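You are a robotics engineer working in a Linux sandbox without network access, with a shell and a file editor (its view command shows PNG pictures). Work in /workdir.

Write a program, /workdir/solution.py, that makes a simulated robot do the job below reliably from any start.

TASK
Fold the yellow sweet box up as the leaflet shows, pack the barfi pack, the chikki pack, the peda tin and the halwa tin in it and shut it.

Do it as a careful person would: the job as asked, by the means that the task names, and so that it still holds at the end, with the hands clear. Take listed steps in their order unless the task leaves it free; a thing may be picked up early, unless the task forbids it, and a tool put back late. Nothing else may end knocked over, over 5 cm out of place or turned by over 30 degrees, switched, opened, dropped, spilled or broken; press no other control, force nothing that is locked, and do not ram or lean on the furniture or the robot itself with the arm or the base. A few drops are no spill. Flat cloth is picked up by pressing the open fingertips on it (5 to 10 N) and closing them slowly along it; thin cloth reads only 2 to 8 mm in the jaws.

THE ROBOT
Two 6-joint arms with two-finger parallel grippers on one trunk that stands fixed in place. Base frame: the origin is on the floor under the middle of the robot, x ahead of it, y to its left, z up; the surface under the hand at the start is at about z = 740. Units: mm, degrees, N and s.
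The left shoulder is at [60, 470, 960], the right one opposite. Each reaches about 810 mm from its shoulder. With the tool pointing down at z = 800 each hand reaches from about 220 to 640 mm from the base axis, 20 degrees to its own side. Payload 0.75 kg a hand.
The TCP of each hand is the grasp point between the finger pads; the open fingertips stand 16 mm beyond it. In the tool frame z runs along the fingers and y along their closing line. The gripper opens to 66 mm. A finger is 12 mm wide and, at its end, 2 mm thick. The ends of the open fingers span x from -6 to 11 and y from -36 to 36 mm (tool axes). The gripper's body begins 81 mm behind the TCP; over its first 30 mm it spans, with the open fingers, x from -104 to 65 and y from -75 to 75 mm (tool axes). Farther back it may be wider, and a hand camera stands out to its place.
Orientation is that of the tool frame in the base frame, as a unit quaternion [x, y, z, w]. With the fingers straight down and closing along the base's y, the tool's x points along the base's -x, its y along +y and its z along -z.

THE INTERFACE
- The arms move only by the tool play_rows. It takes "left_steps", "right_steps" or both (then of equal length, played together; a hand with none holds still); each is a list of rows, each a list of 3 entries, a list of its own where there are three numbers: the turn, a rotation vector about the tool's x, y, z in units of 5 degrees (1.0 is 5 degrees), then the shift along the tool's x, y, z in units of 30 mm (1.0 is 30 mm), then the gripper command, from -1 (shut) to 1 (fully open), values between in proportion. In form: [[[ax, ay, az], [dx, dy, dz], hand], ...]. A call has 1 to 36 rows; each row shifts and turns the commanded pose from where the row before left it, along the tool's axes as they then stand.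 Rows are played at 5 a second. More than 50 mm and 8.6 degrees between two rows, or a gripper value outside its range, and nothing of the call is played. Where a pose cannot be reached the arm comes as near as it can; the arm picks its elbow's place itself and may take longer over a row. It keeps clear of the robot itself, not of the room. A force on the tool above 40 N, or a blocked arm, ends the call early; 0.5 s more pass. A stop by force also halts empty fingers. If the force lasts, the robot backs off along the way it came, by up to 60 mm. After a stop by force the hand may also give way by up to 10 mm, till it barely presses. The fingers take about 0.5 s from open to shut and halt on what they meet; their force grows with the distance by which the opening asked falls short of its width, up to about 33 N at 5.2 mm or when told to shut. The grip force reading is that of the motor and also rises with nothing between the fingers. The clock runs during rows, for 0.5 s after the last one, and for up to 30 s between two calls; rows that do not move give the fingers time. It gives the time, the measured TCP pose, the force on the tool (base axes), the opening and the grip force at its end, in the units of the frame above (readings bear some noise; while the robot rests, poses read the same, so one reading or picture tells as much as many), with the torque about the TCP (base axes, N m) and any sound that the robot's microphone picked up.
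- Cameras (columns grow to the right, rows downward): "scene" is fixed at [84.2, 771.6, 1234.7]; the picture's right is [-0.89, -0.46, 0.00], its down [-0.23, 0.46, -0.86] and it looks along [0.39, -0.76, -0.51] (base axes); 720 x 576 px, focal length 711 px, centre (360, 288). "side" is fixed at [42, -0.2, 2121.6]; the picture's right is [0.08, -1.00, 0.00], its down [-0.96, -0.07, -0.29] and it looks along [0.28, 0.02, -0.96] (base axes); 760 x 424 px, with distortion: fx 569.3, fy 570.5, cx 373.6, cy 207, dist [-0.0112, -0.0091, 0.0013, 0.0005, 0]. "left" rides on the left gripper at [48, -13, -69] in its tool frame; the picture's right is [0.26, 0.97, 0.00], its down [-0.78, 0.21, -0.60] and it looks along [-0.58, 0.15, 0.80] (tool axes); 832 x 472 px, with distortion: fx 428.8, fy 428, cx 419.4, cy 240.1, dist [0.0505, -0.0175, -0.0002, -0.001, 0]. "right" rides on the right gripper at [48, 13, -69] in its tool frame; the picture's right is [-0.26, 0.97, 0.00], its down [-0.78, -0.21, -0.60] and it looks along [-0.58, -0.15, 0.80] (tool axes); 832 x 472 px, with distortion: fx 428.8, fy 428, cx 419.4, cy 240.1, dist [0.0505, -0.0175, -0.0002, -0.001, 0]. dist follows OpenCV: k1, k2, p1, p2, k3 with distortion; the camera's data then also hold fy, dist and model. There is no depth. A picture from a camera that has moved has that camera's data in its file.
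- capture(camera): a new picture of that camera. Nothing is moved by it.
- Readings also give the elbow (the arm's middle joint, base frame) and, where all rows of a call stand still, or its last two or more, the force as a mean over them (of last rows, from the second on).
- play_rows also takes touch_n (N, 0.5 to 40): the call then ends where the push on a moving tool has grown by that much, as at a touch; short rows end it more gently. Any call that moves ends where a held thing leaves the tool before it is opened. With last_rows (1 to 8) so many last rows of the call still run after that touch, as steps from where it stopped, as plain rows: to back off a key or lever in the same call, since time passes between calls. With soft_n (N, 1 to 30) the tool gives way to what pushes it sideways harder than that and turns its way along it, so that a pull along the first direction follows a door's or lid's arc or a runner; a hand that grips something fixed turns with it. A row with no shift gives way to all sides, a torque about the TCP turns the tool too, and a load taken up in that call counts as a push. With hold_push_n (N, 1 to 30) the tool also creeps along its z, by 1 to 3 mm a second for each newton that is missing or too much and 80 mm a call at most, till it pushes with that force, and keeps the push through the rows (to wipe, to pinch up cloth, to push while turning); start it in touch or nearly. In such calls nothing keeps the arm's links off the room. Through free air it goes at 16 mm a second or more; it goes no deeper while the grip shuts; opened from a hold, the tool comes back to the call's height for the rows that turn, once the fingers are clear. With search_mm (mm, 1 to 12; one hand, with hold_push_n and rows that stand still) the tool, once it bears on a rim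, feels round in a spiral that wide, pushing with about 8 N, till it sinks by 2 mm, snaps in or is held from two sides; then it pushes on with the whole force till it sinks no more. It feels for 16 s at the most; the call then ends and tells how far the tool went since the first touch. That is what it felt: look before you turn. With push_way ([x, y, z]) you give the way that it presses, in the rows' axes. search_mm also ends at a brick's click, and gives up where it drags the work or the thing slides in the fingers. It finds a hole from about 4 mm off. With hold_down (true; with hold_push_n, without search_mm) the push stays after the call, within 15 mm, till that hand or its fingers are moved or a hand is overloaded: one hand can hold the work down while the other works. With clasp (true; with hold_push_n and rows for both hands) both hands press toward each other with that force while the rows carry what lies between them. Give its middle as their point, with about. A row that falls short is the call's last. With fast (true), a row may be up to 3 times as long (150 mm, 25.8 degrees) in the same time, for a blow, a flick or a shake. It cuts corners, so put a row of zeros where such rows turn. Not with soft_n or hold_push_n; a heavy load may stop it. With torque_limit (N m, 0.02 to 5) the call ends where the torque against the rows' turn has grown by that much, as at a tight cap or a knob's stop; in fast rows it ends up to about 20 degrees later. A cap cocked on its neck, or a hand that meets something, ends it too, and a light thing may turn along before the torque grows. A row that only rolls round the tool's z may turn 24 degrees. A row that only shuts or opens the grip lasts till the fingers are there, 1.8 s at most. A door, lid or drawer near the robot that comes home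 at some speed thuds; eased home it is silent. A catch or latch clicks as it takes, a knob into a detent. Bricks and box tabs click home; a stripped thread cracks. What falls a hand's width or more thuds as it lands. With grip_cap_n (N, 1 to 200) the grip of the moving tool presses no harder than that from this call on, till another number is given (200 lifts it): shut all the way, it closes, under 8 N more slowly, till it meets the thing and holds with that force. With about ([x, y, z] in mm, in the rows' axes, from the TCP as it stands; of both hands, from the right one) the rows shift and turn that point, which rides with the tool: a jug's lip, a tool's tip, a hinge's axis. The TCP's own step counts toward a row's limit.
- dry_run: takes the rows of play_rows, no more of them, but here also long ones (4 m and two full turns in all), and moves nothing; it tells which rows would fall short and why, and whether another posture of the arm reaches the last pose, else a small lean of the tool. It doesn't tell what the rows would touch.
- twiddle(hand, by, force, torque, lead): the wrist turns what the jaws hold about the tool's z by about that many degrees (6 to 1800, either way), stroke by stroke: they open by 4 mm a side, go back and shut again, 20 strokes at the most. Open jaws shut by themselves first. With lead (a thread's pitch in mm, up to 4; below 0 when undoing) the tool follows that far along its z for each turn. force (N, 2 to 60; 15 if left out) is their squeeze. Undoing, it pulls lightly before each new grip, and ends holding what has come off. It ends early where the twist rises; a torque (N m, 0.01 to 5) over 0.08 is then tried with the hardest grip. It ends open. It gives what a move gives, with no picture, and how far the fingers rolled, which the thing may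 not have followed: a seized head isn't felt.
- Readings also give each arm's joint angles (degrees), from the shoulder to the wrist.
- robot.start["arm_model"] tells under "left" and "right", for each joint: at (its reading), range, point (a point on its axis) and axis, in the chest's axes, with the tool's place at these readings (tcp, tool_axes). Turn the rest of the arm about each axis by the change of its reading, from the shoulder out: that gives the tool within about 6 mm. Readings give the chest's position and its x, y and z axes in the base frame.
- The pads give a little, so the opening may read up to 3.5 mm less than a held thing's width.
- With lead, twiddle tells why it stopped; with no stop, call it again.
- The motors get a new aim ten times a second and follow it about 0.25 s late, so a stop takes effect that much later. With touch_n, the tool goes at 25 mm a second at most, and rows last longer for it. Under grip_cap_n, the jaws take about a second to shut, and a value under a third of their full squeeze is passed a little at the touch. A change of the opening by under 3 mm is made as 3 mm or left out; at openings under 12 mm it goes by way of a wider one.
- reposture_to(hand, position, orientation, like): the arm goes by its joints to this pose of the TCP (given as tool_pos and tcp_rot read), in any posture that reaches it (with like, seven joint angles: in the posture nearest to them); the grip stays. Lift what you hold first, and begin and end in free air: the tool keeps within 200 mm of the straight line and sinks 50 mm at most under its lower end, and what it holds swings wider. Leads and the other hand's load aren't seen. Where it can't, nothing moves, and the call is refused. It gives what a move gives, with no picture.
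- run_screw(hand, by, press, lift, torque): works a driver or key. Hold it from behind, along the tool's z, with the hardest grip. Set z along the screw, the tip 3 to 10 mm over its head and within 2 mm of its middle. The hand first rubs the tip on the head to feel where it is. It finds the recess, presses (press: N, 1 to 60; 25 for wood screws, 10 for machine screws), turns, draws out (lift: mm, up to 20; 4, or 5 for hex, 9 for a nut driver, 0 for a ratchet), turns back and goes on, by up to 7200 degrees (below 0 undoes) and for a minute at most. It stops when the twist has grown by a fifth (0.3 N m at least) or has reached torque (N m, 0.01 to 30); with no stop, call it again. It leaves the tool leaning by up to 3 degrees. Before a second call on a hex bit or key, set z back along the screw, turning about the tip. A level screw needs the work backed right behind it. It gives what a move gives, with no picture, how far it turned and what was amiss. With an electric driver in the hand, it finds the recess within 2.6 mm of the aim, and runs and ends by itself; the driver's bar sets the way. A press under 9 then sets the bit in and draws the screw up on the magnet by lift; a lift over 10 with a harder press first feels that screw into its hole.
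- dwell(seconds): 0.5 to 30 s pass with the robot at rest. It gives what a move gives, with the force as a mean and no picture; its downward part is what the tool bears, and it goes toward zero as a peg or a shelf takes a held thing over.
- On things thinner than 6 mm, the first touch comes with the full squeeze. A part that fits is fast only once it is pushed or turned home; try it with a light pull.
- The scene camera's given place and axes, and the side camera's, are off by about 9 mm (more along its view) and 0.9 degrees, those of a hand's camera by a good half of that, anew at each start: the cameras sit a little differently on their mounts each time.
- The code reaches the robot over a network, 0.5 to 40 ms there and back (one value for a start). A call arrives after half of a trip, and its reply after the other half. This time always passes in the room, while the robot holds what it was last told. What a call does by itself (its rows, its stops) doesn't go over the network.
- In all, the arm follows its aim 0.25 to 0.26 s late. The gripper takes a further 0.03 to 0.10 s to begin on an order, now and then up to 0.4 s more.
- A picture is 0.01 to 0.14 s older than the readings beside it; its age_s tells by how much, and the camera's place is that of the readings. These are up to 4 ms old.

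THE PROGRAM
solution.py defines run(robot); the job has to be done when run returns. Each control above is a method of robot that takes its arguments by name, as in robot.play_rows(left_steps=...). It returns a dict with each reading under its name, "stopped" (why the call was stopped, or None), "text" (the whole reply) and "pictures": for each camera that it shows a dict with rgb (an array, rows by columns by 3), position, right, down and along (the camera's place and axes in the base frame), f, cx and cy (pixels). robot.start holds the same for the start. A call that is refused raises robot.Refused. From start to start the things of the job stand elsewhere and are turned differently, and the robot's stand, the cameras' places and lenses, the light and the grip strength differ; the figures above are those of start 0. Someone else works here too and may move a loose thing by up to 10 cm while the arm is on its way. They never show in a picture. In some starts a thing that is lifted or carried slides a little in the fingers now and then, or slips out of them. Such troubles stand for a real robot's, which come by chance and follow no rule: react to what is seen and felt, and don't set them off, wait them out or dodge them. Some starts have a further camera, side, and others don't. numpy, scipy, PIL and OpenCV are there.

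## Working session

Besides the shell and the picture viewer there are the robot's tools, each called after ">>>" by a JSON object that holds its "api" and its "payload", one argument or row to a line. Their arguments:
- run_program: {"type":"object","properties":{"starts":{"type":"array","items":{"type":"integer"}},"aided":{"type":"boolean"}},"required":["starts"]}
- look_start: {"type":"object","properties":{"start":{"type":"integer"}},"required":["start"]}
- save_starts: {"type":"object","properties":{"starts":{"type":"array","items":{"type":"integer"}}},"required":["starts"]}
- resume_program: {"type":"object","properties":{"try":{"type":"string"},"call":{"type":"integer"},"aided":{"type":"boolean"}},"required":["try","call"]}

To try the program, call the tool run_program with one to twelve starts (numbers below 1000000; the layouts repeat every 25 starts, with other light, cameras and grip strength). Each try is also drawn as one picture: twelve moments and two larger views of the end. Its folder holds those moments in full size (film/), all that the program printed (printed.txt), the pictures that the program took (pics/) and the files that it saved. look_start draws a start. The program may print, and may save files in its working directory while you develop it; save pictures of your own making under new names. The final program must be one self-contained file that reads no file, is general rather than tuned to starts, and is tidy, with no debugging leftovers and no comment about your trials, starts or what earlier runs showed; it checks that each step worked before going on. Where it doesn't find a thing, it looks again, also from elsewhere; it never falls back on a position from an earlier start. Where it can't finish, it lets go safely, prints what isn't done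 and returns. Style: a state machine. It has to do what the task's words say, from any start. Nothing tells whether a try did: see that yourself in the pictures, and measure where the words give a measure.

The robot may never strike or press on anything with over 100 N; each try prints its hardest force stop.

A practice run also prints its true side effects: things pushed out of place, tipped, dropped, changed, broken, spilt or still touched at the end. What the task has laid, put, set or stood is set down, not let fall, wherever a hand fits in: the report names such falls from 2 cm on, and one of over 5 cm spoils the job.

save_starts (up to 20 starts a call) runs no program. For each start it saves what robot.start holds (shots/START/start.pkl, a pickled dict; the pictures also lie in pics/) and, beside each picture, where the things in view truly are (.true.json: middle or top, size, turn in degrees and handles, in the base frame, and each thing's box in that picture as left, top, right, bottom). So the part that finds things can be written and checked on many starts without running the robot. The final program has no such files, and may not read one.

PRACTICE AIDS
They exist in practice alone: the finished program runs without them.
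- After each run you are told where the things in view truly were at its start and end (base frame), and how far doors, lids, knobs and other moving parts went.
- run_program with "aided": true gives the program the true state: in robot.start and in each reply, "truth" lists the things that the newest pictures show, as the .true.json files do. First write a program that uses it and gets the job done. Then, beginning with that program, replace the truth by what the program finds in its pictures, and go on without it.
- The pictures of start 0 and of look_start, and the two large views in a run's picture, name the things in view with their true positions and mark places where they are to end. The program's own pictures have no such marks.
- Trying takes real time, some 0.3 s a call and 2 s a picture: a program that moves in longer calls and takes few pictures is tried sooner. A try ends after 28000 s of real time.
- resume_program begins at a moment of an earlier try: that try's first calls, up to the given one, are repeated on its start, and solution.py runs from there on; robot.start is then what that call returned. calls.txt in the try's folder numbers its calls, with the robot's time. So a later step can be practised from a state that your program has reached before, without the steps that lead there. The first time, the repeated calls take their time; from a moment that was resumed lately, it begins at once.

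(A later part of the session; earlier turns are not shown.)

>>> {"api": "run_program", "payload": {
  "starts": [600,601,603,607,609,611,613,615,617,619,622,624]
}}

```text
start 600: the program ran to its end; ended at 1615 s after 639 calls; force stops 0; side effects: none; picture: runs/171_start600/film.png
truly, at the start (base frame, mm): yellow sweet box middle [383.0, 48.0, 741.0], turned 24.0 degrees; barfi pack middle [463.0, -405.0, 751.0], turned -125.0 degrees; yellow sweet box inside top [382.0, 50.0, 743.0], turned 24.0 degrees; chikki pack middle [467.0, -297.0, 750.0], turned -106.0 degrees; peda tin middle [728.0, 275.0, 751.0], turned 142.0 degrees; halwa tin middle [440.0, 388.0, 751.0], turned -7.0 degrees; yellow sweet box back wall middle [343.0, 137.0, 741.0], turned to -0.0 degrees (shut 90.0, open 0.0); yellow sweet box lid middle [306.0, 221.0, 741.0], turned to -0.0 degrees (shut 90.0, open 0.0); yellow sweet box left back ear middle [246.0, 93.0, 741.0], turned to 0.0 degrees (shut 90.0, open 0.0); yellow sweet box left front ear middle [325.0, -85.0, 741.0], turned to -0.0 degrees (shut 90.0, open 0.0); yellow sweet box left lid wing middle [217.0, 184.0, 741.0], turned to 0.0 degrees (shut 90.0, open 0.0); yellow sweet box right back ear middle [441.0, 180.0, 741.0], turned to 0.0 degrees (shut 90.0, open 0.0); yellow sweet box left side middle [285.0, 4.0, 741.0], turned to -0.0 degrees (shut 90.0, open 0.0); yellow sweet box right lid wing middle [392.0, 263.0, 741.0], turned to 0.0 degrees (shut 90.0, open 0.0); yellow sweet box wall top middle [435.0, -67.0, 741.0], turned to -0.0 degrees (shut 90.0, open 0.0); yellow sweet box front wall middle [423.0, -41.0, 741.0], turned to -0.0 degrees (shut 90.0, open 0.0)
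truly, at the end (base frame, mm): yellow sweet box middle [373.0, 15.0, 741.0], turned 0.0 degrees; barfi pack middle [403.0, -1.0, 754.0], turned 179.0 degrees; yellow sweet box inside top [373.0, 17.0, 743.0], turned 0.0 degrees; chikki pack middle [334.0, -3.0, 753.0], turned 179.0 degrees; peda tin middle [404.0, 53.0, 754.0], turned 144.0 degrees; halwa tin middle [340.0, 57.0, 754.0], turned -10.0 degrees; yellow sweet box back wall middle [373.0, 88.0, 767.0], turned to 87.5 degrees (shut 90.0, open 0.0); yellow sweet box right back ear middle [426.0, 84.0, 767.0], turned to 89.5 degrees (shut 90.0, open 0.0); yellow sweet box wall top middle [373.0, -53.0, 793.0], turned to 88.9 degrees (shut 90.0, open 0.0); yellow sweet box left back ear middle [320.0, 83.0, 767.0], turned to 90.0 degrees (shut 90.0, open 0.0); yellow sweet box front wall middle [373.0, -57.0, 767.0], turned to 89.5 degrees (shut 90.0, open 0.0); yellow sweet box inner wall middle [373.0, -50.0, 767.0], turned to 91.5 degrees (shut 90.0, open 0.0); yellow sweet box right front ear middle [426.0, -53.0, 767.0], turned to 89.6 degrees (shut 90.0, open 0.0); yellow sweet box lid flap middle [373.0, -45.0, 772.0], turned to 86.2 degrees (shut 90.0, open 0.0); yellow sweet box left front ear middle [321.0, -53.0, 767.0], turned to 89.6 degrees (shut 90.0, open 0.0); yellow sweet box lid middle [373.0, 22.0, 793.0], turned to 92.3 degrees (shut 90.0, open 0.0)
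truly, parts that move: yellow sweet box back wall turns from 90 (shut) to 0 (open) degrees: -0 at the start, -0.5 to 90.5 on the way, 87.5 at the end; yellow sweet box lid turns from 90 (shut) to 0 (open) degrees: -0 at the start, -1.1 to 92.3 on the way, 92.3 at the end; yellow sweet box left back ear turns from 90 (shut) to 0 (open) degrees: 0 at the start, -66.3 to 172 on the way, 90 at the end; yellow sweet box left front ear turns from 90 (shut) to 0 (open) degrees: -0 at the start, -66.4 to 172 on the way, 89.6 at the end; yellow sweet box left lid wing turns from 90 (shut) to 0 (open) degrees: 0 at the start, 0 to 156.6 on the way, 91.4 at the end; yellow sweet box right back ear turns from 90 (shut) to 0 (open) degrees: 0 at the start, -76.9 to 172 on the way, 89.5 at the end; yellow sweet box left side turns from 90 (shut) to 0 (open) degrees: -0 at the start, -0 to 157.2 on the way, 89.1 at the end; yellow sweet box right lid wing turns from 90 (shut) to 0 (open) degrees: 0 at the start, 0 to 172 on the way, 92.9 at the end
Starting the step 'pack' over: the peda tin is no longer where it was seen
The box is folded, packed and shut.

start 601: the program ran to its end; ended at 1457 s after 582 calls; force stops 0; side effects: none; picture: runs/171_start601/film.png
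truly, at the start (base frame, mm): yellow sweet box middle [462.0, -43.0, 741.0], turned -178.0 degrees; barfi pack middle [406.0, -399.0, 751.0], turned 127.0 degrees; yellow sweet box inside top [462.0, -45.0, 743.0], turned -178.0 degrees; chikki pack middle [589.0, -343.0, 750.0], turned -156.0 degrees; peda tin middle [383.0, 247.0, 751.0], turned 31.0 degrees; halwa tin middle [471.0, 318.0, 751.0], turned -122.0 degrees; yellow sweet box right front ear middle [352.0, 51.0, 741.0], turned to -0.0 degrees (shut 90.0, open 0.0); yellow sweet box inner wall middle [458.0, 111.0, 741.0], turned to -0.0 degrees (shut 90.0, open 0.0); yellow sweet box wall top middle [458.0, 83.0, 741.0], turned to -0.0 degrees (shut 90.0, open 0.0); yellow sweet box front wall middle [459.0, 54.0, 741.0], turned to -0.0 degrees (shut 90.0, open 0.0); yellow sweet box right side middle [355.0, -46.0, 741.0], turned to -0.0 degrees (shut 90.0, open 0.0); yellow sweet box right back ear middle [357.0, -143.0, 741.0], turned to 0.0 degrees (shut 90.0, open 0.0); yellow sweet box right lid wing middle [371.0, -238.0, 741.0], turned to 0.0 degrees (shut 90.0, open 0.0); yellow sweet box left front ear middle [566.0, 57.0, 741.0], turned to -0.0 degrees (shut 90.0, open 0.0); yellow sweet box back wall middle [464.0, -141.0, 741.0], turned to -0.0 degrees (shut 90.0, open 0.0); yellow sweet box left side middle [569.0, -41.0, 741.0], turned to -0.0 degrees (shut 90.0, open 0.0)
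truly, at the end (base frame, mm): yellow sweet box middle [373.0, -9.0, 741.0], turned 179.0 degrees; barfi pack middle [408.0, 4.0, 754.0], turned 180.0 degrees; yellow sweet box inside top [373.0, -11.0, 743.0], turned 179.0 degrees; chikki pack middle [339.0, 8.0, 753.0], turned 180.0 degrees; halwa tin middle [343.0, -49.0, 754.0], turned -123.0 degrees; yellow sweet box back wall middle [372.0, -82.0, 767.0], turned to 87.6 degrees (shut 90.0, open 0.0); yellow sweet box wall top middle [374.0, 59.0, 793.0], turned to 89.5 degrees (shut 90.0, open 0.0); yellow sweet box left back ear middle [426.0, -79.0, 767.0], turned to 89.4 degrees (shut 90.0, open 0.0); yellow sweet box right back ear middle [319.0, -77.0, 767.0], turned to 89.4 degrees (shut 90.0, open 0.0); yellow sweet box front wall middle [374.0, 63.0, 767.0], turned to 89.5 degrees (shut 90.0, open 0.0); yellow sweet box inner wall middle [374.0, 56.0, 767.0], turned to 90.9 degrees (shut 90.0, open 0.0); yellow sweet box left front ear middle [427.0, 58.0, 767.0], turned to 89.6 degrees (shut 90.0, open 0.0); yellow sweet box right front ear middle [322.0, 60.0, 767.0], turned to 89.6 degrees (shut 90.0, open 0.0); yellow sweet box lid flap middle [374.0, 51.0, 769.0], turned to 84.9 degrees (shut 90.0, open 0.0); yellow sweet box lid middle [373.0, -16.0, 791.0], turned to 93.6 degrees (shut 90.0, open 0.0); yellow sweet box left lid wing middle [450.0, -15.0, 772.0], turned to 90.5 degrees (shut 90.0, open 0.0)
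truly, parts that move: yellow sweet box right front ear turns from 90 (shut) to 0 (open) degrees: -0 at the start, -68.3 to 170.2 on the way, 89.6 at the end; yellow sweet box inner wall turns from 90 (shut) to 0 (open) degrees: -0 at the start, -0 to 133.1 on the way, 90.9 at the end; yellow sweet box wall top turns from 90 (shut) to 0 (open) degrees: -0 at the start, -0 to 93.8 on the way, 89.5 at the end; yellow sweet box front wall turns from 90 (shut) to 0 (open) degrees: -0 at the start, -0.2 to 90.6 on the way, 89.5 at the end; yellow sweet box right side turns from 90 (shut) to 0 (open) degrees: -0 at the start, -0 to 157.8 on the way, 89.6 at the end; yellow sweet box right back ear turns from 90 (shut) to 0 (open) degrees: 0 at the start, -68.3 to 167.6 on the way, 89.4 at the end; yellow sweet box right lid wing turns from 90 (shut) to 0 (open) degrees: 0 at the start, 0 to 165.4 on the way, 93.5 at the end; yellow sweet box left front ear turns from 90 (shut) to 0 (open) degrees: -0 at the start, -37.8 to 172 on the way, 89.6 at the end
The box is folded, packed and shut.

start 603: the program ran to its end; ended at 1487 s after 598 calls; force stops 0; side effects: none; picture: runs/171_start603/film.png
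truly, at the start (base frame, mm): yellow sweet box middle [423.0, 17.0, 741.0], turned 31.0 degrees; barfi pack middle [414.0, -290.0, 751.0], turned -146.0 degrees; yellow sweet box inside top [422.0, 18.0, 743.0], turned 31.0 degrees; chikki pack middle [588.0, -298.0, 750.0], turned -83.0 degrees; peda tin middle [430.0, 362.0, 751.0], turned -12.0 degrees; halwa tin middle [621.0, 384.0, 751.0], turned 40.0 degrees; yellow sweet box lid middle [326.0, 180.0, 741.0], turned to -0.0 degrees (shut 90.0, open 0.0); yellow sweet box back wall middle [373.0, 101.0, 741.0], turned to -0.0 degrees (shut 90.0, open 0.0); yellow sweet box left front ear middle [381.0, -122.0, 741.0], turned to -0.0 degrees (shut 90.0, open 0.0); yellow sweet box left lid wing middle [242.0, 133.0, 741.0], turned to 0.0 degrees (shut 90.0, open 0.0); yellow sweet box left back ear middle [281.0, 45.0, 741.0], turned to 0.0 degrees (shut 90.0, open 0.0); yellow sweet box left side middle [331.0, -38.0, 741.0], turned to -0.0 degrees (shut 90.0, open 0.0); yellow sweet box right lid wing middle [407.0, 232.0, 741.0], turned to 0.0 degrees (shut 90.0, open 0.0); yellow sweet box lid flap middle [281.0, 255.0, 741.0], turned to 0.0 degrees (shut 90.0, open 0.0); yellow sweet box right back ear middle [465.0, 155.0, 741.0], turned to 0.0 degrees (shut 90.0, open 0.0); yellow sweet box front wall middle [473.0, -67.0, 741.0], turned to -0.0 degrees (shut 90.0, open 0.0)
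truly, at the end (base frame, mm): yellow sweet box middle [379.0, 2.0, 741.0], turned 1.0 degrees; yellow sweet box inside top [379.0, 4.0, 743.0], turned 1.0 degrees; chikki pack middle [341.0, -15.0, 753.0], turned 2.0 degrees; peda tin middle [411.0, 38.0, 754.0], turned -10.0 degrees; halwa tin middle [348.0, 40.0, 754.0], turned 41.0 degrees; yellow sweet box wall top middle [380.0, -66.0, 793.0], turned to 89.8 degrees (shut 90.0, open 0.0); yellow sweet box back wall middle [377.0, 75.0, 767.0], turned to 87.6 degrees (shut 90.0, open 0.0); yellow sweet box right back ear middle [430.0, 72.0, 767.0], turned to 89.5 degrees (shut 90.0, open 0.0); yellow sweet box left back ear middle [324.0, 70.0, 767.0], turned to 89.5 degrees (shut 90.0, open 0.0); yellow sweet box front wall middle [381.0, -69.0, 767.0], turned to 89.5 degrees (shut 90.0, open 0.0); yellow sweet box left front ear middle [328.0, -67.0, 767.0], turned to 89.6 degrees (shut 90.0, open 0.0); yellow sweet box inner wall middle [380.0, -63.0, 767.0], turned to 90.7 degrees (shut 90.0, open 0.0); yellow sweet box right front ear middle [433.0, -65.0, 767.0], turned to 89.6 degrees (shut 90.0, open 0.0); yellow sweet box lid flap middle [380.0, -58.0, 769.0], turned to 84.7 degrees (shut 90.0, open 0.0); yellow sweet box lid middle [379.0, 9.0, 791.0], turned to 93.6 degrees (shut 90.0, open 0.0); yellow sweet box right lid wing middle [455.0, 8.0, 772.0], turned to 92.4 degrees (shut 90.0, open 0.0)
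truly, parts that move: yellow sweet box lid turns from 90 (shut) to 0 (open) degrees: -0 at the start, -0.8 to 95.1 on the way, 93.6 at the end; yellow sweet box back wall turns from 90 (shut) to 0 (open) degrees: -0 at the start, -0.9 to 90.6 on the way, 87.6 at the end; yellow sweet box left front ear turns from 90 (shut) to 0 (open) degrees: -0 at the start, -68.2 to 172 on the way, 89.6 at the end; yellow sweet box left lid wing turns from 90 (shut) to 0 (open) degrees: 0 at the start, 0 to 163 on the way, 95.3 at the end; yellow sweet box left back ear turns from 90 (shut) to 0 (open) degrees: 0 at the start, -68.2 to 172 on the way, 89.5 at the end; yellow sweet box left side turns from 90 (shut) to 0 (open) degrees: -0 at the start, -0 to 157.7 on the way, 89.6 at the end; yellow sweet box right lid wing turns from 90 (shut) to 0 (open) degrees: 0 at the start, 0 to 171.2 on the way, 92.4 at the end; yellow sweet box lid flap turns from 90 (shut) to 0 (open) degrees: 0 at the start, 0 to 118.3 on the way, 84.7 at the end
The box is folded, packed and shut.

start 607: the program ran to its end; ended at 1469 s after 590 calls; force stops 0; side effects: none; picture: runs/171_start607/film.png
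truly, at the start (base frame, mm): yellow sweet box middle [424.0, -110.0, 741.0], turned 0.0 degrees; barfi pack middle [274.0, -371.0, 751.0], turned 83.0 degrees; yellow sweet box inside top [424.0, -108.0, 743.0], turned 0.0 degrees; chikki pack middle [480.0, -457.0, 750.0], turned -19.0 degrees; peda tin middle [383.0, 248.0, 751.0], turned -97.0 degrees; halwa tin middle [255.0, 262.0, 751.0], turned -158.0 degrees; yellow sweet box left lid wing middle [329.0, 83.0, 741.0], turned to 0.0 degrees (shut 90.0, open 0.0); yellow sweet box left back ear middle [318.0, -13.0, 741.0], turned to 0.0 degrees (shut 90.0, open 0.0); yellow sweet box lid middle [425.0, 79.0, 741.0], turned to 0.0 degrees (shut 90.0, open 0.0); yellow sweet box back wall middle [425.0, -13.0, 741.0], turned to -0.0 degrees (shut 90.0, open 0.0); yellow sweet box left front ear middle [316.0, -207.0, 741.0], turned to -0.0 degrees (shut 90.0, open 0.0); yellow sweet box front wall middle [423.0, -207.0, 741.0], turned to -0.0 degrees (shut 90.0, open 0.0); yellow sweet box wall top middle [423.0, -236.0, 741.0], turned to -0.0 degrees (shut 90.0, open 0.0); yellow sweet box inner wall middle [423.0, -265.0, 741.0], turned to -0.0 degrees (shut 90.0, open 0.0); yellow sweet box lid flap middle [426.0, 166.0, 741.0], turned to 0.0 degrees (shut 90.0, open 0.0); yellow sweet box left side middle [317.0, -109.0, 741.0], turned to -0.0 degrees (shut 90.0, open 0.0)
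truly, at the end (base frame, mm): yellow sweet box middle [376.0, 9.0, 741.0], turned 1.0 degrees; barfi pack middle [413.0, -6.0, 754.0], turned 0.0 degrees; yellow sweet box inside top [376.0, 11.0, 743.0], turned 1.0 degrees; chikki pack middle [339.0, -7.0, 753.0], turned 1.0 degrees; peda tin middle [411.0, 44.0, 754.0], turned -96.0 degrees; halwa tin middle [346.0, 49.0, 754.0], turned -158.0 degrees; yellow sweet box back wall middle [375.0, 82.0, 767.0], turned to 87.6 degrees (shut 90.0, open 0.0); yellow sweet box wall top middle [377.0, -59.0, 792.0], turned to 91.8 degrees (shut 90.0, open 0.0); yellow sweet box right back ear middle [429.0, 78.0, 767.0], turned to 89.5 degrees (shut 90.0, open 0.0); yellow sweet box left back ear middle [322.0, 77.0, 767.0], turned to 89.6 degrees (shut 90.0, open 0.0); yellow sweet box front wall middle [377.0, -62.0, 767.0], turned to 89.5 degrees (shut 90.0, open 0.0); yellow sweet box inner wall middle [377.0, -56.0, 767.0], turned to 88.6 degrees (shut 90.0, open 0.0); yellow sweet box left front ear middle [325.0, -60.0, 767.0], turned to 89.6 degrees (shut 90.0, open 0.0); yellow sweet box lid flap middle [377.0, -51.0, 768.0], turned to 84.5 degrees (shut 90.0, open 0.0); yellow sweet box lid middle [376.0, 16.0, 791.0], turned to 94.0 degrees (shut 90.0, open 0.0); yellow sweet box right lid wing middle [452.0, 15.0, 771.0], turned to 94.8 degrees (shut 90.0, open 0.0)
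truly, parts that move: yellow sweet box left lid wing turns from 90 (shut) to 0 (open) degrees: 0 at the start, 0 to 158.4 on the way, 91.3 at the end; yellow sweet box left back ear turns from 90 (shut) to 0 (open) degrees: 0 at the start, -68.4 to 172 on the way, 89.6 at the end; yellow sweet box lid turns from 90 (shut) to 0 (open) degrees: 0 at the start, -1.2 to 94.1 on the way, 94 at the end; yellow sweet box back wall turns from 90 (shut) to 0 (open) degrees: -0 at the start, -1.1 to 90.6 on the way, 87.6 at the end; yellow sweet box left front ear turns from 90 (shut) to 0 (open) degrees: -0 at the start, -68.5 to 169.5 on the way, 89.6 at the end; yellow sweet box front wall turns from 90 (shut) to 0 (open) degrees: -0 at the start, -0.2 to 90.5 on the way, 89.5 at the end; yellow sweet box wall top turns from 90 (shut) to 0 (open) degrees: -0 at the start, -0 to 93.9 on the way, 91.8 at the end; yellow sweet box inner wall turns from 90 (shut) to 0 (open) degrees: -0 at the start, -0 to 132.6 on the way, 88.6 at the end
The box is folded, packed and shut.

start 609: the program ran to its end; ended at 1538 s after 603 calls; force stops 0; side effects: none; picture: runs/171_start609/film.png
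truly, at the start (base frame, mm): yellow sweet box middle [457.0, -111.0, 741.0], turned -10.0 degrees; barfi pack middle [644.0, -427.0, 751.0], turned 45.0 degrees; yellow sweet box inside top [457.0, -110.0, 743.0], turned -10.0 degrees; chikki pack middle [443.0, -365.0, 750.0], turned -69.0 degrees; peda tin middle [435.0, 244.0, 751.0], turned 167.0 degrees; halwa tin middle [590.0, 332.0, 751.0], turned -38.0 degrees; yellow sweet box left lid wing middle [396.0, 95.0, 741.0], turned to 0.0 degrees (shut 90.0, open 0.0); yellow sweet box left back ear middle [369.0, 3.0, 741.0], turned to 0.0 degrees (shut 90.0, open 0.0); yellow sweet box lid middle [490.0, 75.0, 741.0], turned to -0.0 degrees (shut 90.0, open 0.0); yellow sweet box back wall middle [474.0, -15.0, 741.0], turned to -0.0 degrees (shut 90.0, open 0.0); yellow sweet box left side middle [352.0, -93.0, 741.0], turned to -0.0 degrees (shut 90.0, open 0.0); yellow sweet box lid flap middle [505.0, 161.0, 741.0], turned to 0.0 degrees (shut 90.0, open 0.0); yellow sweet box left front ear middle [335.0, -189.0, 741.0], turned to -0.0 degrees (shut 90.0, open 0.0); yellow sweet box wall top middle [435.0, -235.0, 741.0], turned to -0.0 degrees (shut 90.0, open 0.0); yellow sweet box inner wall middle [430.0, -263.0, 741.0], turned to -0.0 degrees (shut 90.0, open 0.0); yellow sweet box front wall middle [440.0, -207.0, 741.0], turned to -0.0 degrees (shut 90.0, open 0.0)
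truly, at the end (base frame, mm): yellow sweet box middle [371.0, 8.0, 741.0], turned 1.0 degrees; barfi pack middle [403.0, -4.0, 754.0], turned 0.0 degrees; yellow sweet box inside top [371.0, 10.0, 743.0], turned 1.0 degrees; chikki pack middle [330.0, -11.0, 753.0], turned 1.0 degrees; peda tin middle [403.0, 47.0, 754.0], turned 170.0 degrees; halwa tin middle [339.0, 47.0, 754.0], turned -37.0 degrees; yellow sweet box back wall middle [370.0, 81.0, 767.0], turned to 87.7 degrees (shut 90.0, open 0.0); yellow sweet box wall top middle [371.0, -60.0, 793.0], turned to 88.2 degrees (shut 90.0, open 0.0); yellow sweet box right back ear middle [423.0, 77.0, 767.0], turned to 89.5 degrees (shut 90.0, open 0.0); yellow sweet box left back ear middle [317.0, 76.0, 767.0], turned to 89.5 degrees (shut 90.0, open 0.0); yellow sweet box front wall middle [372.0, -63.0, 767.0], turned to 89.5 degrees (shut 90.0, open 0.0); yellow sweet box right front ear middle [424.0, -59.0, 767.0], turned to 89.6 degrees (shut 90.0, open 0.0); yellow sweet box inner wall middle [371.0, -57.0, 768.0], turned to 92.1 degrees (shut 90.0, open 0.0); yellow sweet box left front ear middle [319.0, -61.0, 767.0], turned to 89.6 degrees (shut 90.0, open 0.0); yellow sweet box lid flap middle [371.0, -52.0, 767.0], turned to 84.2 degrees (shut 90.0, open 0.0); yellow sweet box lid middle [371.0, 15.0, 790.0], turned to 94.3 degrees (shut 90.0, open 0.0)
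truly, parts that move: yellow sweet box left lid wing turns from 90 (shut) to 0 (open) degrees: 0 at the start, 0 to 161.3 on the way, 94.8 at the end; yellow sweet box left back ear turns from 90 (shut) to 0 (open) degrees: 0 at the start, -68.7 to 169.3 on the way, 89.5 at the end; yellow sweet box lid turns from 90 (shut) to 0 (open) degrees: -0 at the start, -1.1 to 94.8 on the way, 94.3 at the end; yellow sweet box back wall turns from 90 (shut) to 0 (open) degrees: -0 at the start, -0.9 to 90.6 on the way, 87.7 at the end; yellow sweet box left side turns from 90 (shut) to 0 (open) degrees: -0 at the start, -0 to 157.9 on the way, 89.3 at the end; yellow sweet box lid flap turns from 90 (shut) to 0 (open) degrees: 0 at the start, 0 to 118.8 on the way, 84.2 at the end; yellow sweet box left front ear turns from 90 (shut) to 0 (open) degrees: -0 at the start, -68.7 to 172 on the way, 89.6 at the end; yellow sweet box wall top turns from 90 (shut) to 0 (open) degrees: -0 at the start, -0 to 93.9 on the way, 88.2 at the end
The box is folded, packed and shut.

start 611: the program ran to its end; ended at 1621 s after 644 calls; force stops 0; side effects: none; picture: runs/171_start611/film.png
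truly, at the start (base frame, mm): yellow sweet box middle [477.0, -67.0, 741.0], turned 22.0 degrees; barfi pack middle [383.0, -371.0, 751.0], turned 85.0 degrees; yellow sweet box inside top [476.0, -66.0, 743.0], turned 22.0 degrees; chikki pack middle [622.0, -398.0, 750.0], turned -154.0 degrees; peda tin middle [543.0, 289.0, 751.0], turned 105.0 degrees; halwa tin middle [658.0, 149.0, 751.0], turned 12.0 degrees; yellow sweet box left lid wing middle [316.0, 76.0, 741.0], turned to 0.0 degrees (shut 90.0, open 0.0); yellow sweet box lid middle [407.0, 109.0, 741.0], turned to 0.0 degrees (shut 90.0, open 0.0); yellow sweet box left front ear middle [413.0, -198.0, 741.0], turned to -0.0 degrees (shut 90.0, open 0.0); yellow sweet box left back ear middle [342.0, -17.0, 741.0], turned to 0.0 degrees (shut 90.0, open 0.0); yellow sweet box lid flap middle [375.0, 190.0, 741.0], turned to 0.0 degrees (shut 90.0, open 0.0); yellow sweet box back wall middle [441.0, 23.0, 741.0], turned to -0.0 degrees (shut 90.0, open 0.0); yellow sweet box left side middle [377.0, -107.0, 741.0], turned to -0.0 degrees (shut 90.0, open 0.0); yellow sweet box right lid wing middle [495.0, 147.0, 741.0], turned to 0.0 degrees (shut 90.0, open 0.0); yellow sweet box front wall middle [513.0, -158.0, 741.0], turned to -0.0 degrees (shut 90.0, open 0.0); yellow sweet box wall top middle [523.0, -185.0, 741.0], turned to -0.0 degrees (shut 90.0, open 0.0)
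truly, at the end (base frame, mm): yellow sweet box middle [378.0, 14.0, 741.0], turned 1.0 degrees; barfi pack middle [413.0, -1.0, 754.0], turned 1.0 degrees; yellow sweet box inside top [378.0, 16.0, 743.0], turned 1.0 degrees; chikki pack middle [339.0, -5.0, 753.0], turned -179.0 degrees; peda tin middle [411.0, 54.0, 754.0], turned 106.0 degrees; halwa tin middle [348.0, 53.0, 754.0], turned -107.0 degrees; yellow sweet box back wall middle [376.0, 87.0, 767.0], turned to 87.7 degrees (shut 90.0, open 0.0); yellow sweet box right back ear middle [429.0, 84.0, 767.0], turned to 89.5 degrees (shut 90.0, open 0.0); yellow sweet box wall top middle [379.0, -54.0, 792.0], turned to 92.8 degrees (shut 90.0, open 0.0); yellow sweet box left back ear middle [323.0, 81.0, 767.0], turned to 89.5 degrees (shut 90.0, open 0.0); yellow sweet box front wall middle [379.0, -58.0, 767.0], turned to 89.5 degrees (shut 90.0, open 0.0); yellow sweet box inner wall middle [379.0, -51.0, 767.0], turned to 87.3 degrees (shut 90.0, open 0.0); yellow sweet box right front ear middle [431.0, -53.0, 767.0], turned to 89.6 degrees (shut 90.0, open 0.0); yellow sweet box left front ear middle [327.0, -56.0, 767.0], turned to 89.6 degrees (shut 90.0, open 0.0); yellow sweet box lid flap middle [379.0, -47.0, 766.0], turned to 84.0 degrees (shut 90.0, open 0.0); yellow sweet box lid middle [377.0, 21.0, 790.0], turned to 94.6 degrees (shut 90.0, open 0.0)
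truly, parts that move: yellow sweet box left lid wing turns from 90 (shut) to 0 (open) degrees: 0 at the start, 0 to 164 on the way, 93.3 at the end; yellow sweet box lid turns from 90 (shut) to 0 (open) degrees: 0 at the start, -0.8 to 94.9 on the way, 94.6 at the end; yellow sweet box left front ear turns from 90 (shut) to 0 (open) degrees: -0 at the start, -71.8 to 172 on the way, 89.6 at the end; yellow sweet box left back ear turns from 90 (shut) to 0 (open) degrees: 0 at the start, -71.8 to 168.7 on the way, 89.5 at the end; yellow sweet box lid flap turns from 90 (shut) to 0 (open) degrees: 0 at the start, 0 to 113.9 on the way, 84 at the end; yellow sweet box back wall turns from 90 (shut) to 0 (open) degrees: -0 at the start, -0.9 to 90.5 on the way, 87.7 at the end; yellow sweet box left side turns from 90 (shut) to 0 (open) degrees: -0 at the start, -0 to 158.8 on the way, 89.6 at the end; yellow sweet box right lid wing turns from 90 (shut) to 0 (open) degrees: 0 at the start, 0 to 169.4 on the way, 92.2 at the end
Starting the step 'fold sides' over: a pose was out of reach
The box is folded, packed and shut.

start 613: the program ran to its end; ended at 1802 s after 691 calls; force stops 0; side effects: none; picture: runs/171_start613/film.png
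truly, at the start (base frame, mm): yellow sweet box middle [408.0, 91.0, 741.0], turned -165.0 degrees; barfi pack middle [348.0, -486.0, 751.0], turned 25.0 degrees; yellow sweet box inside top [408.0, 90.0, 743.0], turned -165.0 degrees; chikki pack middle [358.0, -345.0, 750.0], turned 7.0 degrees; peda tin middle [390.0, 305.0, 751.0], turned -169.0 degrees; halwa tin middle [698.0, 348.0, 751.0], turned 164.0 degrees; yellow sweet box front wall middle [382.0, 185.0, 741.0], turned to -0.0 degrees (shut 90.0, open 0.0); yellow sweet box wall top middle [375.0, 213.0, 741.0], turned to -0.0 degrees (shut 90.0, open 0.0); yellow sweet box inner wall middle [368.0, 241.0, 741.0], turned to -0.0 degrees (shut 90.0, open 0.0); yellow sweet box right front ear middle [279.0, 158.0, 741.0], turned to -0.0 degrees (shut 90.0, open 0.0); yellow sweet box left front ear middle [486.0, 213.0, 741.0], turned to -0.0 degrees (shut 90.0, open 0.0); yellow sweet box right side middle [304.0, 64.0, 741.0], turned to -0.0 degrees (shut 90.0, open 0.0); yellow sweet box left side middle [511.0, 119.0, 741.0], turned to -0.0 degrees (shut 90.0, open 0.0); yellow sweet box back wall middle [433.0, -3.0, 741.0], turned to -0.0 degrees (shut 90.0, open 0.0); yellow sweet box right lid wing middle [364.0, -119.0, 741.0], turned to 0.0 degrees (shut 90.0, open 0.0); yellow sweet box right back ear middle [329.0, -30.0, 741.0], turned to 0.0 degrees (shut 90.0, open 0.0)
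truly, at the end (base frame, mm): yellow sweet box middle [376.0, -16.0, 741.0], turned 180.0 degrees; barfi pack middle [417.0, -1.0, 754.0], turned -1.0 degrees; yellow sweet box inside top [376.0, -18.0, 743.0], turned 180.0 degrees; chikki pack middle [344.0, -1.0, 753.0], turned 0.0 degrees; peda tin middle [406.0, -57.0, 754.0], turned -170.0 degrees; halwa tin middle [698.0, 348.0, 751.0], turned 164.0 degrees; yellow sweet box lid flap middle [375.0, -254.0, 844.0], turned to 58.9 degrees (shut 90.0, open 0.0); yellow sweet box left lid wing middle [451.0, -187.0, 813.0], turned to 92.7 degrees (shut 90.0, open 0.0); yellow sweet box lid middle [375.0, -193.0, 794.0], turned to -0.9 degrees (shut 90.0, open 0.0); yellow sweet box right lid wing middle [299.0, -186.0, 813.0], turned to 92.3 degrees (shut 90.0, open 0.0); yellow sweet box back wall middle [376.0, -110.0, 753.0], turned to 27.1 degrees (shut 90.0, open 0.0); yellow sweet box left back ear middle [429.0, -84.0, 767.0], turned to 90.2 degrees (shut 90.0, open 0.0); yellow sweet box wall top middle [377.0, 53.0, 793.0], turned to 89.2 degrees (shut 90.0, open 0.0); yellow sweet box right back ear middle [323.0, -82.0, 767.0], turned to 93.6 degrees (shut 90.0, open 0.0); yellow sweet box front wall middle [377.0, 56.0, 767.0], turned to 89.4 degrees (shut 90.0, open 0.0); yellow sweet box left front ear middle [429.0, 52.0, 767.0], turned to 89.9 degrees (shut 90.0, open 0.0)
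truly, parts that move: yellow sweet box front wall turns from 90 (shut) to 0 (open) degrees: -0 at the start, -0.2 to 90.6 on the way, 89.4 at the end; yellow sweet box wall top turns from 90 (shut) to 0 (open) degrees: -0 at the start, -0 to 93.9 on the way, 89.2 at the end; yellow sweet box inner wall turns from 90 (shut) to 0 (open) degrees: -0 at the start, -0 to 128.9 on the way, 90 at the end; yellow sweet box right front ear turns from 90 (shut) to 0 (open) degrees: -0 at the start, -70.9 to 172 on the way, 89.6 at the end; yellow sweet box left front ear turns from 90 (shut) to 0 (open) degrees: -0 at the start, -72.6 to 172 on the way, 89.9 at the end; yellow sweet box right side turns from 90 (shut) to 0 (open) degrees: -0 at the start, -0 to 158.6 on the way, 89.7 at the end; yellow sweet box left side turns from 90 (shut) to 0 (open) degrees: -0 at the start, -0 to 159.2 on the way, 89 at the end; yellow sweet box back wall turns from 90 (shut) to 0 (open) degrees: -0 at the start, -0.9 to 85.6 on the way, 27.1 at the end
Stopped in the step 'pack': could not pack the halwa tin.
Not packed: halwa tin. The box is not shut.

start 615: the program ran to its end; ended at 1586 s after 630 calls; force stops 0; side effects: none; picture: runs/171_start615/film.png
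truly, at the start (base frame, mm): yellow sweet box middle [411.0, -100.0, 741.0], turned 25.0 degrees; barfi pack middle [260.0, -327.0, 751.0], turned -118.0 degrees; yellow sweet box inside top [410.0, -99.0, 743.0], turned 25.0 degrees; chikki pack middle [498.0, -320.0, 750.0], turned -57.0 degrees; peda tin middle [269.0, 257.0, 751.0], turned 82.0 degrees; halwa tin middle [280.0, 412.0, 751.0], turned -146.0 degrees; yellow sweet box lid flap middle [295.0, 151.0, 741.0], turned to 0.0 degrees (shut 90.0, open 0.0); yellow sweet box lid middle [332.0, 71.0, 741.0], turned to -0.0 degrees (shut 90.0, open 0.0); yellow sweet box right lid wing middle [418.0, 115.0, 741.0], turned to 0.0 degrees (shut 90.0, open 0.0); yellow sweet box left front ear middle [355.0, -234.0, 741.0], turned to -0.0 degrees (shut 90.0, open 0.0); yellow sweet box left lid wing middle [243.0, 34.0, 741.0], turned to 0.0 degrees (shut 90.0, open 0.0); yellow sweet box left side middle [314.0, -145.0, 741.0], turned to -0.0 degrees (shut 90.0, open 0.0); yellow sweet box back wall middle [370.0, -12.0, 741.0], turned to -0.0 degrees (shut 90.0, open 0.0); yellow sweet box front wall middle [452.0, -189.0, 741.0], turned to -0.0 degrees (shut 90.0, open 0.0); yellow sweet box wall top middle [464.0, -215.0, 741.0], turned to -0.0 degrees (shut 90.0, open 0.0); yellow sweet box right back ear middle [468.0, 32.0, 741.0], turned to 0.0 degrees (shut 90.0, open 0.0)
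truly, at the end (base frame, mm): yellow sweet box middle [371.0, 9.0, 741.0], turned 0.0 degrees; barfi pack middle [408.0, -4.0, 754.0], turned -179.0 degrees; yellow sweet box inside top [371.0, 11.0, 743.0], turned 0.0 degrees; chikki pack middle [331.0, -9.0, 753.0], turned 1.0 degrees; peda tin middle [409.0, 51.0, 754.0], turned 81.0 degrees; halwa tin middle [346.0, 51.0, 754.0], turned -145.0 degrees; yellow sweet box back wall middle [371.0, 82.0, 767.0], turned to 87.5 degrees (shut 90.0, open 0.0); yellow sweet box wall top middle [372.0, -59.0, 793.0], turned to 89.5 degrees (shut 90.0, open 0.0); yellow sweet box right back ear middle [424.0, 78.0, 767.0], turned to 89.4 degrees (shut 90.0, open 0.0); yellow sweet box left back ear middle [318.0, 77.0, 767.0], turned to 89.4 degrees (shut 90.0, open 0.0); yellow sweet box front wall middle [372.0, -63.0, 767.0], turned to 89.5 degrees (shut 90.0, open 0.0); yellow sweet box inner wall middle [372.0, -56.0, 767.0], turned to 90.8 degrees (shut 90.0, open 0.0); yellow sweet box right front ear middle [424.0, -59.0, 767.0], turned to 89.6 degrees (shut 90.0, open 0.0); yellow sweet box left front ear middle [319.0, -60.0, 767.0], turned to 89.6 degrees (shut 90.0, open 0.0); yellow sweet box lid flap middle [372.0, -52.0, 772.0], turned to 86.2 degrees (shut 90.0, open 0.0); yellow sweet box lid middle [371.0, 16.0, 793.0], turned to 92.3 degrees (shut 90.0, open 0.0)
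truly, parts that move: yellow sweet box lid flap turns from 90 (shut) to 0 (open) degrees: 0 at the start, 0 to 110.3 on the way, 86.2 at the end; yellow sweet box lid turns from 90 (shut) to 0 (open) degrees: -0 at the start, -0.9 to 92.4 on the way, 92.3 at the end; yellow sweet box right lid wing turns from 90 (shut) to 0 (open) degrees: 0 at the start, 0 to 172 on the way, 93 at the end; yellow sweet box left front ear turns from 90 (shut) to 0 (open) degrees: -0 at the start, -68.7 to 172 on the way, 89.6 at the end; yellow sweet box left lid wing turns from 90 (shut) to 0 (open) degrees: 0 at the start, 0 to 158 on the way, 93.3 at the end; yellow sweet box left side turns from 90 (shut) to 0 (open) degrees: -0 at the start, -0 to 157.9 on the way, 89.4 at the end; yellow sweet box back wall turns from 90 (shut) to 0 (open) degrees: -0 at the start, -1 to 90.5 on the way, 87.5 at the end; yellow sweet box front wall turns from 90 (shut) to 0 (open) degrees: -0 at the start, -0.2 to 90.6 on the way, 89.5 at the end
The box is folded, packed and shut.

start 617: the program ran to its end; ended at 1553 s after 612 calls; force stops 0; side effects: none; picture: runs/171_start617/film.png
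truly, at the start (base frame, mm): yellow sweet box middle [434.0, 8.0, 741.0], turned -151.0 degrees; barfi pack middle [412.0, -322.0, 751.0], turned -109.0 degrees; yellow sweet box inside top [435.0, 7.0, 743.0], turned -151.0 degrees; chikki pack middle [653.0, -400.0, 750.0], turned -80.0 degrees; peda tin middle [543.0, 407.0, 751.0], turned -70.0 degrees; halwa tin middle [585.0, 283.0, 751.0], turned -109.0 degrees; yellow sweet box inner wall middle [358.0, 143.0, 741.0], turned to 0.0 degrees (shut 90.0, open 0.0); yellow sweet box wall top middle [372.0, 118.0, 741.0], turned to -0.0 degrees (shut 90.0, open 0.0); yellow sweet box front wall middle [386.0, 93.0, 741.0], turned to -0.0 degrees (shut 90.0, open 0.0); yellow sweet box left front ear middle [480.0, 146.0, 741.0], turned to -0.0 degrees (shut 90.0, open 0.0); yellow sweet box right back ear middle [388.0, -129.0, 741.0], turned to 0.0 degrees (shut 90.0, open 0.0); yellow sweet box right side middle [340.0, -44.0, 741.0], turned to -0.0 degrees (shut 90.0, open 0.0); yellow sweet box right front ear middle [293.0, 41.0, 741.0], turned to -0.0 degrees (shut 90.0, open 0.0); yellow sweet box right lid wing middle [444.0, -207.0, 741.0], turned to 0.0 degrees (shut 90.0, open 0.0); yellow sweet box left side middle [527.0, 61.0, 741.0], turned to -0.0 degrees (shut 90.0, open 0.0); yellow sweet box back wall middle [481.0, -77.0, 741.0], turned to -0.0 degrees (shut 90.0, open 0.0)
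truly, at the end (base frame, mm): yellow sweet box middle [374.0, -7.0, 741.0], turned 180.0 degrees; barfi pack middle [407.0, 7.0, 754.0], turned 179.0 degrees; chikki pack middle [336.0, 6.0, 753.0], turned 0.0 degrees; peda tin middle [409.0, -48.0, 754.0], turned -71.0 degrees; halwa tin middle [343.0, -47.0, 754.0], turned -108.0 degrees; yellow sweet box back wall middle [374.0, -80.0, 767.0], turned to 87.5 degrees (shut 90.0, open 0.0); yellow sweet box wall top middle [374.0, 62.0, 793.0], turned to 89.0 degrees (shut 90.0, open 0.0); yellow sweet box left back ear middle [427.0, -76.0, 767.0], turned to 89.5 degrees (shut 90.0, open 0.0); yellow sweet box right back ear middle [321.0, -75.0, 767.0], turned to 89.4 degrees (shut 90.0, open 0.0); yellow sweet box front wall middle [374.0, 65.0, 767.0], turned to 89.5 degrees (shut 90.0, open 0.0); yellow sweet box left front ear middle [427.0, 61.0, 767.0], turned to 89.6 degrees (shut 90.0, open 0.0); yellow sweet box inner wall middle [374.0, 58.0, 767.0], turned to 91.4 degrees (shut 90.0, open 0.0); yellow sweet box lid flap middle [374.0, 54.0, 772.0], turned to 86.1 degrees (shut 90.0, open 0.0); yellow sweet box right front ear middle [322.0, 61.0, 767.0], turned to 89.6 degrees (shut 90.0, open 0.0); yellow sweet box lid middle [374.0, -14.0, 793.0], turned to 92.4 degrees (shut 90.0, open 0.0); yellow sweet box left lid wing middle [450.0, -11.0, 773.0], turned to 93.0 degrees (shut 90.0, open 0.0)
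truly, parts that move: yellow sweet box inner wall turns from 90 (shut) to 0 (open) degrees: 0 at the start, 0 to 127.2 on the way, 91.4 at the end; yellow sweet box wall top turns from 90 (shut) to 0 (open) degrees: -0 at the start, -0 to 93.6 on the way, 89 at the end; yellow sweet box front wall turns from 90 (shut) to 0 (open) degrees: -0 at the start, -0.2 to 90.6 on the way, 89.5 at the end; yellow sweet box left front ear turns from 90 (shut) to 0 (open) degrees: -0 at the start, -77.5 to 171.3 on the way, 89.6 at the end; yellow sweet box right back ear turns from 90 (shut) to 0 (open) degrees: 0 at the start, -71.6 to 168.8 on the way, 89.4 at the end; yellow sweet box right side turns from 90 (shut) to 0 (open) degrees: -0 at the start, -0 to 158.8 on the way, 89.1 at the end; yellow sweet box right front ear turns from 90 (shut) to 0 (open) degrees: -0 at the start, -71.6 to 172 on the way, 89.6 at the end; yellow sweet box right lid wing turns from 90 (shut) to 0 (open) degrees: 0 at the start, 0 to 159.9 on the way, 94.1 at the end
The box is folded, packed and shut.

start 619: the program ran to its end; ended at 1552 s after 611 calls; force stops 0; side effects: none; picture: runs/171_start619/film.png
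truly, at the start (base frame, mm): yellow sweet box middle [470.0, -42.0, 741.0], turned -162.0 degrees; barfi pack middle [378.0, -393.0, 751.0], turned 90.0 degrees; yellow sweet box inside top [470.0, -43.0, 743.0], turned -162.0 degrees; chikki pack middle [383.0, -482.0, 750.0], turned -2.0 degrees; peda tin middle [495.0, 317.0, 751.0], turned -177.0 degrees; halwa tin middle [378.0, 230.0, 751.0], turned -83.0 degrees; yellow sweet box right front ear middle [338.0, 18.0, 741.0], turned to -0.0 degrees (shut 90.0, open 0.0); yellow sweet box inner wall middle [421.0, 105.0, 741.0], turned to -0.0 degrees (shut 90.0, open 0.0); yellow sweet box wall top middle [430.0, 78.0, 741.0], turned to -0.0 degrees (shut 90.0, open 0.0); yellow sweet box front wall middle [439.0, 51.0, 741.0], turned to -0.0 degrees (shut 90.0, open 0.0); yellow sweet box right side middle [368.0, -75.0, 741.0], turned to -0.0 degrees (shut 90.0, open 0.0); yellow sweet box right back ear middle [398.0, -167.0, 741.0], turned to 0.0 degrees (shut 90.0, open 0.0); yellow sweet box left front ear middle [541.0, 85.0, 741.0], turned to -0.0 degrees (shut 90.0, open 0.0); yellow sweet box right lid wing middle [439.0, -254.0, 741.0], turned to 0.0 degrees (shut 90.0, open 0.0); yellow sweet box back wall middle [500.0, -134.0, 741.0], turned to -0.0 degrees (shut 90.0, open 0.0); yellow sweet box left side middle [572.0, -8.0, 741.0], turned to -0.0 degrees (shut 90.0, open 0.0)
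truly, at the end (base frame, mm): yellow sweet box middle [377.0, -9.0, 741.0], turned 179.0 degrees; barfi pack middle [409.0, 7.0, 754.0], turned 180.0 degrees; chikki pack middle [339.0, 6.0, 753.0], turned -1.0 degrees; peda tin middle [411.0, -49.0, 754.0], turned 155.0 degrees; halwa tin middle [348.0, -48.0, 754.0], turned -84.0 degrees; yellow sweet box back wall middle [377.0, -82.0, 767.0], turned to 87.6 degrees (shut 90.0, open 0.0); yellow sweet box wall top middle [378.0, 59.0, 793.0], turned to 89.7 degrees (shut 90.0, open 0.0); yellow sweet box left back ear middle [430.0, -78.0, 767.0], turned to 89.4 degrees (shut 90.0, open 0.0); yellow sweet box right back ear middle [323.0, -77.0, 767.0], turned to 89.5 degrees (shut 90.0, open 0.0); yellow sweet box front wall middle [378.0, 63.0, 767.0], turned to 89.5 degrees (shut 90.0, open 0.0); yellow sweet box inner wall middle [378.0, 56.0, 767.0], turned to 90.6 degrees (shut 90.0, open 0.0); yellow sweet box left front ear middle [430.0, 59.0, 767.0], turned to 89.6 degrees (shut 90.0, open 0.0); yellow sweet box lid flap middle [378.0, 51.0, 769.0], turned to 85.3 degrees (shut 90.0, open 0.0); yellow sweet box lid middle [377.0, -16.0, 791.0], turned to 93.3 degrees (shut 90.0, open 0.0); yellow sweet box left lid wing middle [452.0, -14.0, 772.0], turned to 95.0 degrees (shut 90.0, open 0.0); yellow sweet box right lid wing middle [301.0, -13.0, 772.0], turned to 93.5 degrees (shut 90.0, open 0.0)
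truly, parts that move: yellow sweet box right front ear turns from 90 (shut) to 0 (open) degrees: -0 at the start, -71.4 to 172 on the way, 89.6 at the end; yellow sweet box inner wall turns from 90 (shut) to 0 (open) degrees: -0 at the start, -0.1 to 133 on the way, 90.6 at the end; yellow sweet box wall top turns from 90 (shut) to 0 (open) degrees: -0 at the start, -0 to 93.9 on the way, 89.7 at the end; yellow sweet box front wall turns from 90 (shut) to 0 (open) degrees: -0 at the start, -0.2 to 90.6 on the way, 89.5 at the end; yellow sweet box right side turns from 90 (shut) to 0 (open) degrees: -0 at the start, -0 to 158.7 on the way, 89.6 at the end; yellow sweet box right back ear turns from 90 (shut) to 0 (open) degrees: 0 at the start, -71.4 to 172 on the way, 89.5 at the end; yellow sweet box left front ear turns from 90 (shut) to 0 (open) degrees: -0 at the start, -35.6 to 172 on the way, 89.6 at the end; yellow sweet box right lid wing turns from 90 (shut) to 0 (open) degrees: 0 at the start, 0 to 164.3 on the way, 93.5 at the end
Starting the step 'pack' over: stopped in row 6 (left hand): the held thing left the tool; the commanded pose is now the measured one
The box is folded, packed and shut.

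start 622: the program ran to its end; ended at 1388 s after 539 calls; force stops 0; side effects: none; picture: runs/171_start622/film.png
truly, at the start (base frame, mm): yellow sweet box middle [469.0, -41.0, 741.0], turned -175.0 degrees; barfi pack middle [353.0, -370.0, 751.0], turned 134.0 degrees; yellow sweet box inside top [469.0, -42.0, 743.0], turned -175.0 degrees; chikki pack middle [471.0, -476.0, 750.0], turned 173.0 degrees; peda tin middle [383.0, 290.0, 751.0], turned 2.0 degrees; halwa tin middle [601.0, 262.0, 751.0], turned -42.0 degrees; yellow sweet box right lid wing middle [390.0, -241.0, 741.0], turned to 0.0 degrees (shut 90.0, open 0.0); yellow sweet box right front ear middle [354.0, 47.0, 741.0], turned to -0.0 degrees (shut 90.0, open 0.0); yellow sweet box right back ear middle [371.0, -146.0, 741.0], turned to 0.0 degrees (shut 90.0, open 0.0); yellow sweet box inner wall middle [456.0, 113.0, 741.0], turned to -0.0 degrees (shut 90.0, open 0.0); yellow sweet box wall top middle [458.0, 85.0, 741.0], turned to -0.0 degrees (shut 90.0, open 0.0); yellow sweet box lid middle [486.0, -229.0, 741.0], turned to 0.0 degrees (shut 90.0, open 0.0); yellow sweet box front wall middle [461.0, 56.0, 741.0], turned to -0.0 degrees (shut 90.0, open 0.0); yellow sweet box back wall middle [478.0, -138.0, 741.0], turned to -0.0 degrees (shut 90.0, open 0.0); yellow sweet box lid flap middle [493.0, -316.0, 741.0], turned to 0.0 degrees (shut 90.0, open 0.0); yellow sweet box right side middle [362.0, -50.0, 741.0], turned to -0.0 degrees (shut 90.0, open 0.0)
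truly, at the end (base frame, mm): yellow sweet box middle [371.0, -11.0, 741.0], turned 179.0 degrees; barfi pack middle [404.0, 5.0, 754.0], turned 180.0 degrees; yellow sweet box inside top [371.0, -12.0, 743.0], turned 179.0 degrees; chikki pack middle [335.0, 8.0, 753.0], turned 179.0 degrees; peda tin middle [407.0, -52.0, 754.0], turned 2.0 degrees; halwa tin middle [340.0, -51.0, 754.0], turned -42.0 degrees; yellow sweet box back wall middle [370.0, -83.0, 767.0], turned to 87.7 degrees (shut 90.0, open 0.0); yellow sweet box left back ear middle [423.0, -80.0, 767.0], turned to 89.5 degrees (shut 90.0, open 0.0); yellow sweet box wall top middle [372.0, 58.0, 793.0], turned to 89.1 degrees (shut 90.0, open 0.0); yellow sweet box right back ear middle [317.0, -78.0, 767.0], turned to 89.5 degrees (shut 90.0, open 0.0); yellow sweet box front wall middle [372.0, 61.0, 767.0], turned to 89.4 degrees (shut 90.0, open 0.0); yellow sweet box left front ear middle [424.0, 57.0, 767.0], turned to 89.6 degrees (shut 90.0, open 0.0); yellow sweet box inner wall middle [372.0, 54.0, 767.0], turned to 90.2 degrees (shut 90.0, open 0.0); yellow sweet box right front ear middle [319.0, 58.0, 767.0], turned to 89.6 degrees (shut 90.0, open 0.0); yellow sweet box lid flap middle [372.0, 50.0, 767.0], turned to 85.3 degrees (shut 90.0, open 0.0); yellow sweet box lid middle [371.0, -18.0, 790.0], turned to 94.3 degrees (shut 90.0, open 0.0)
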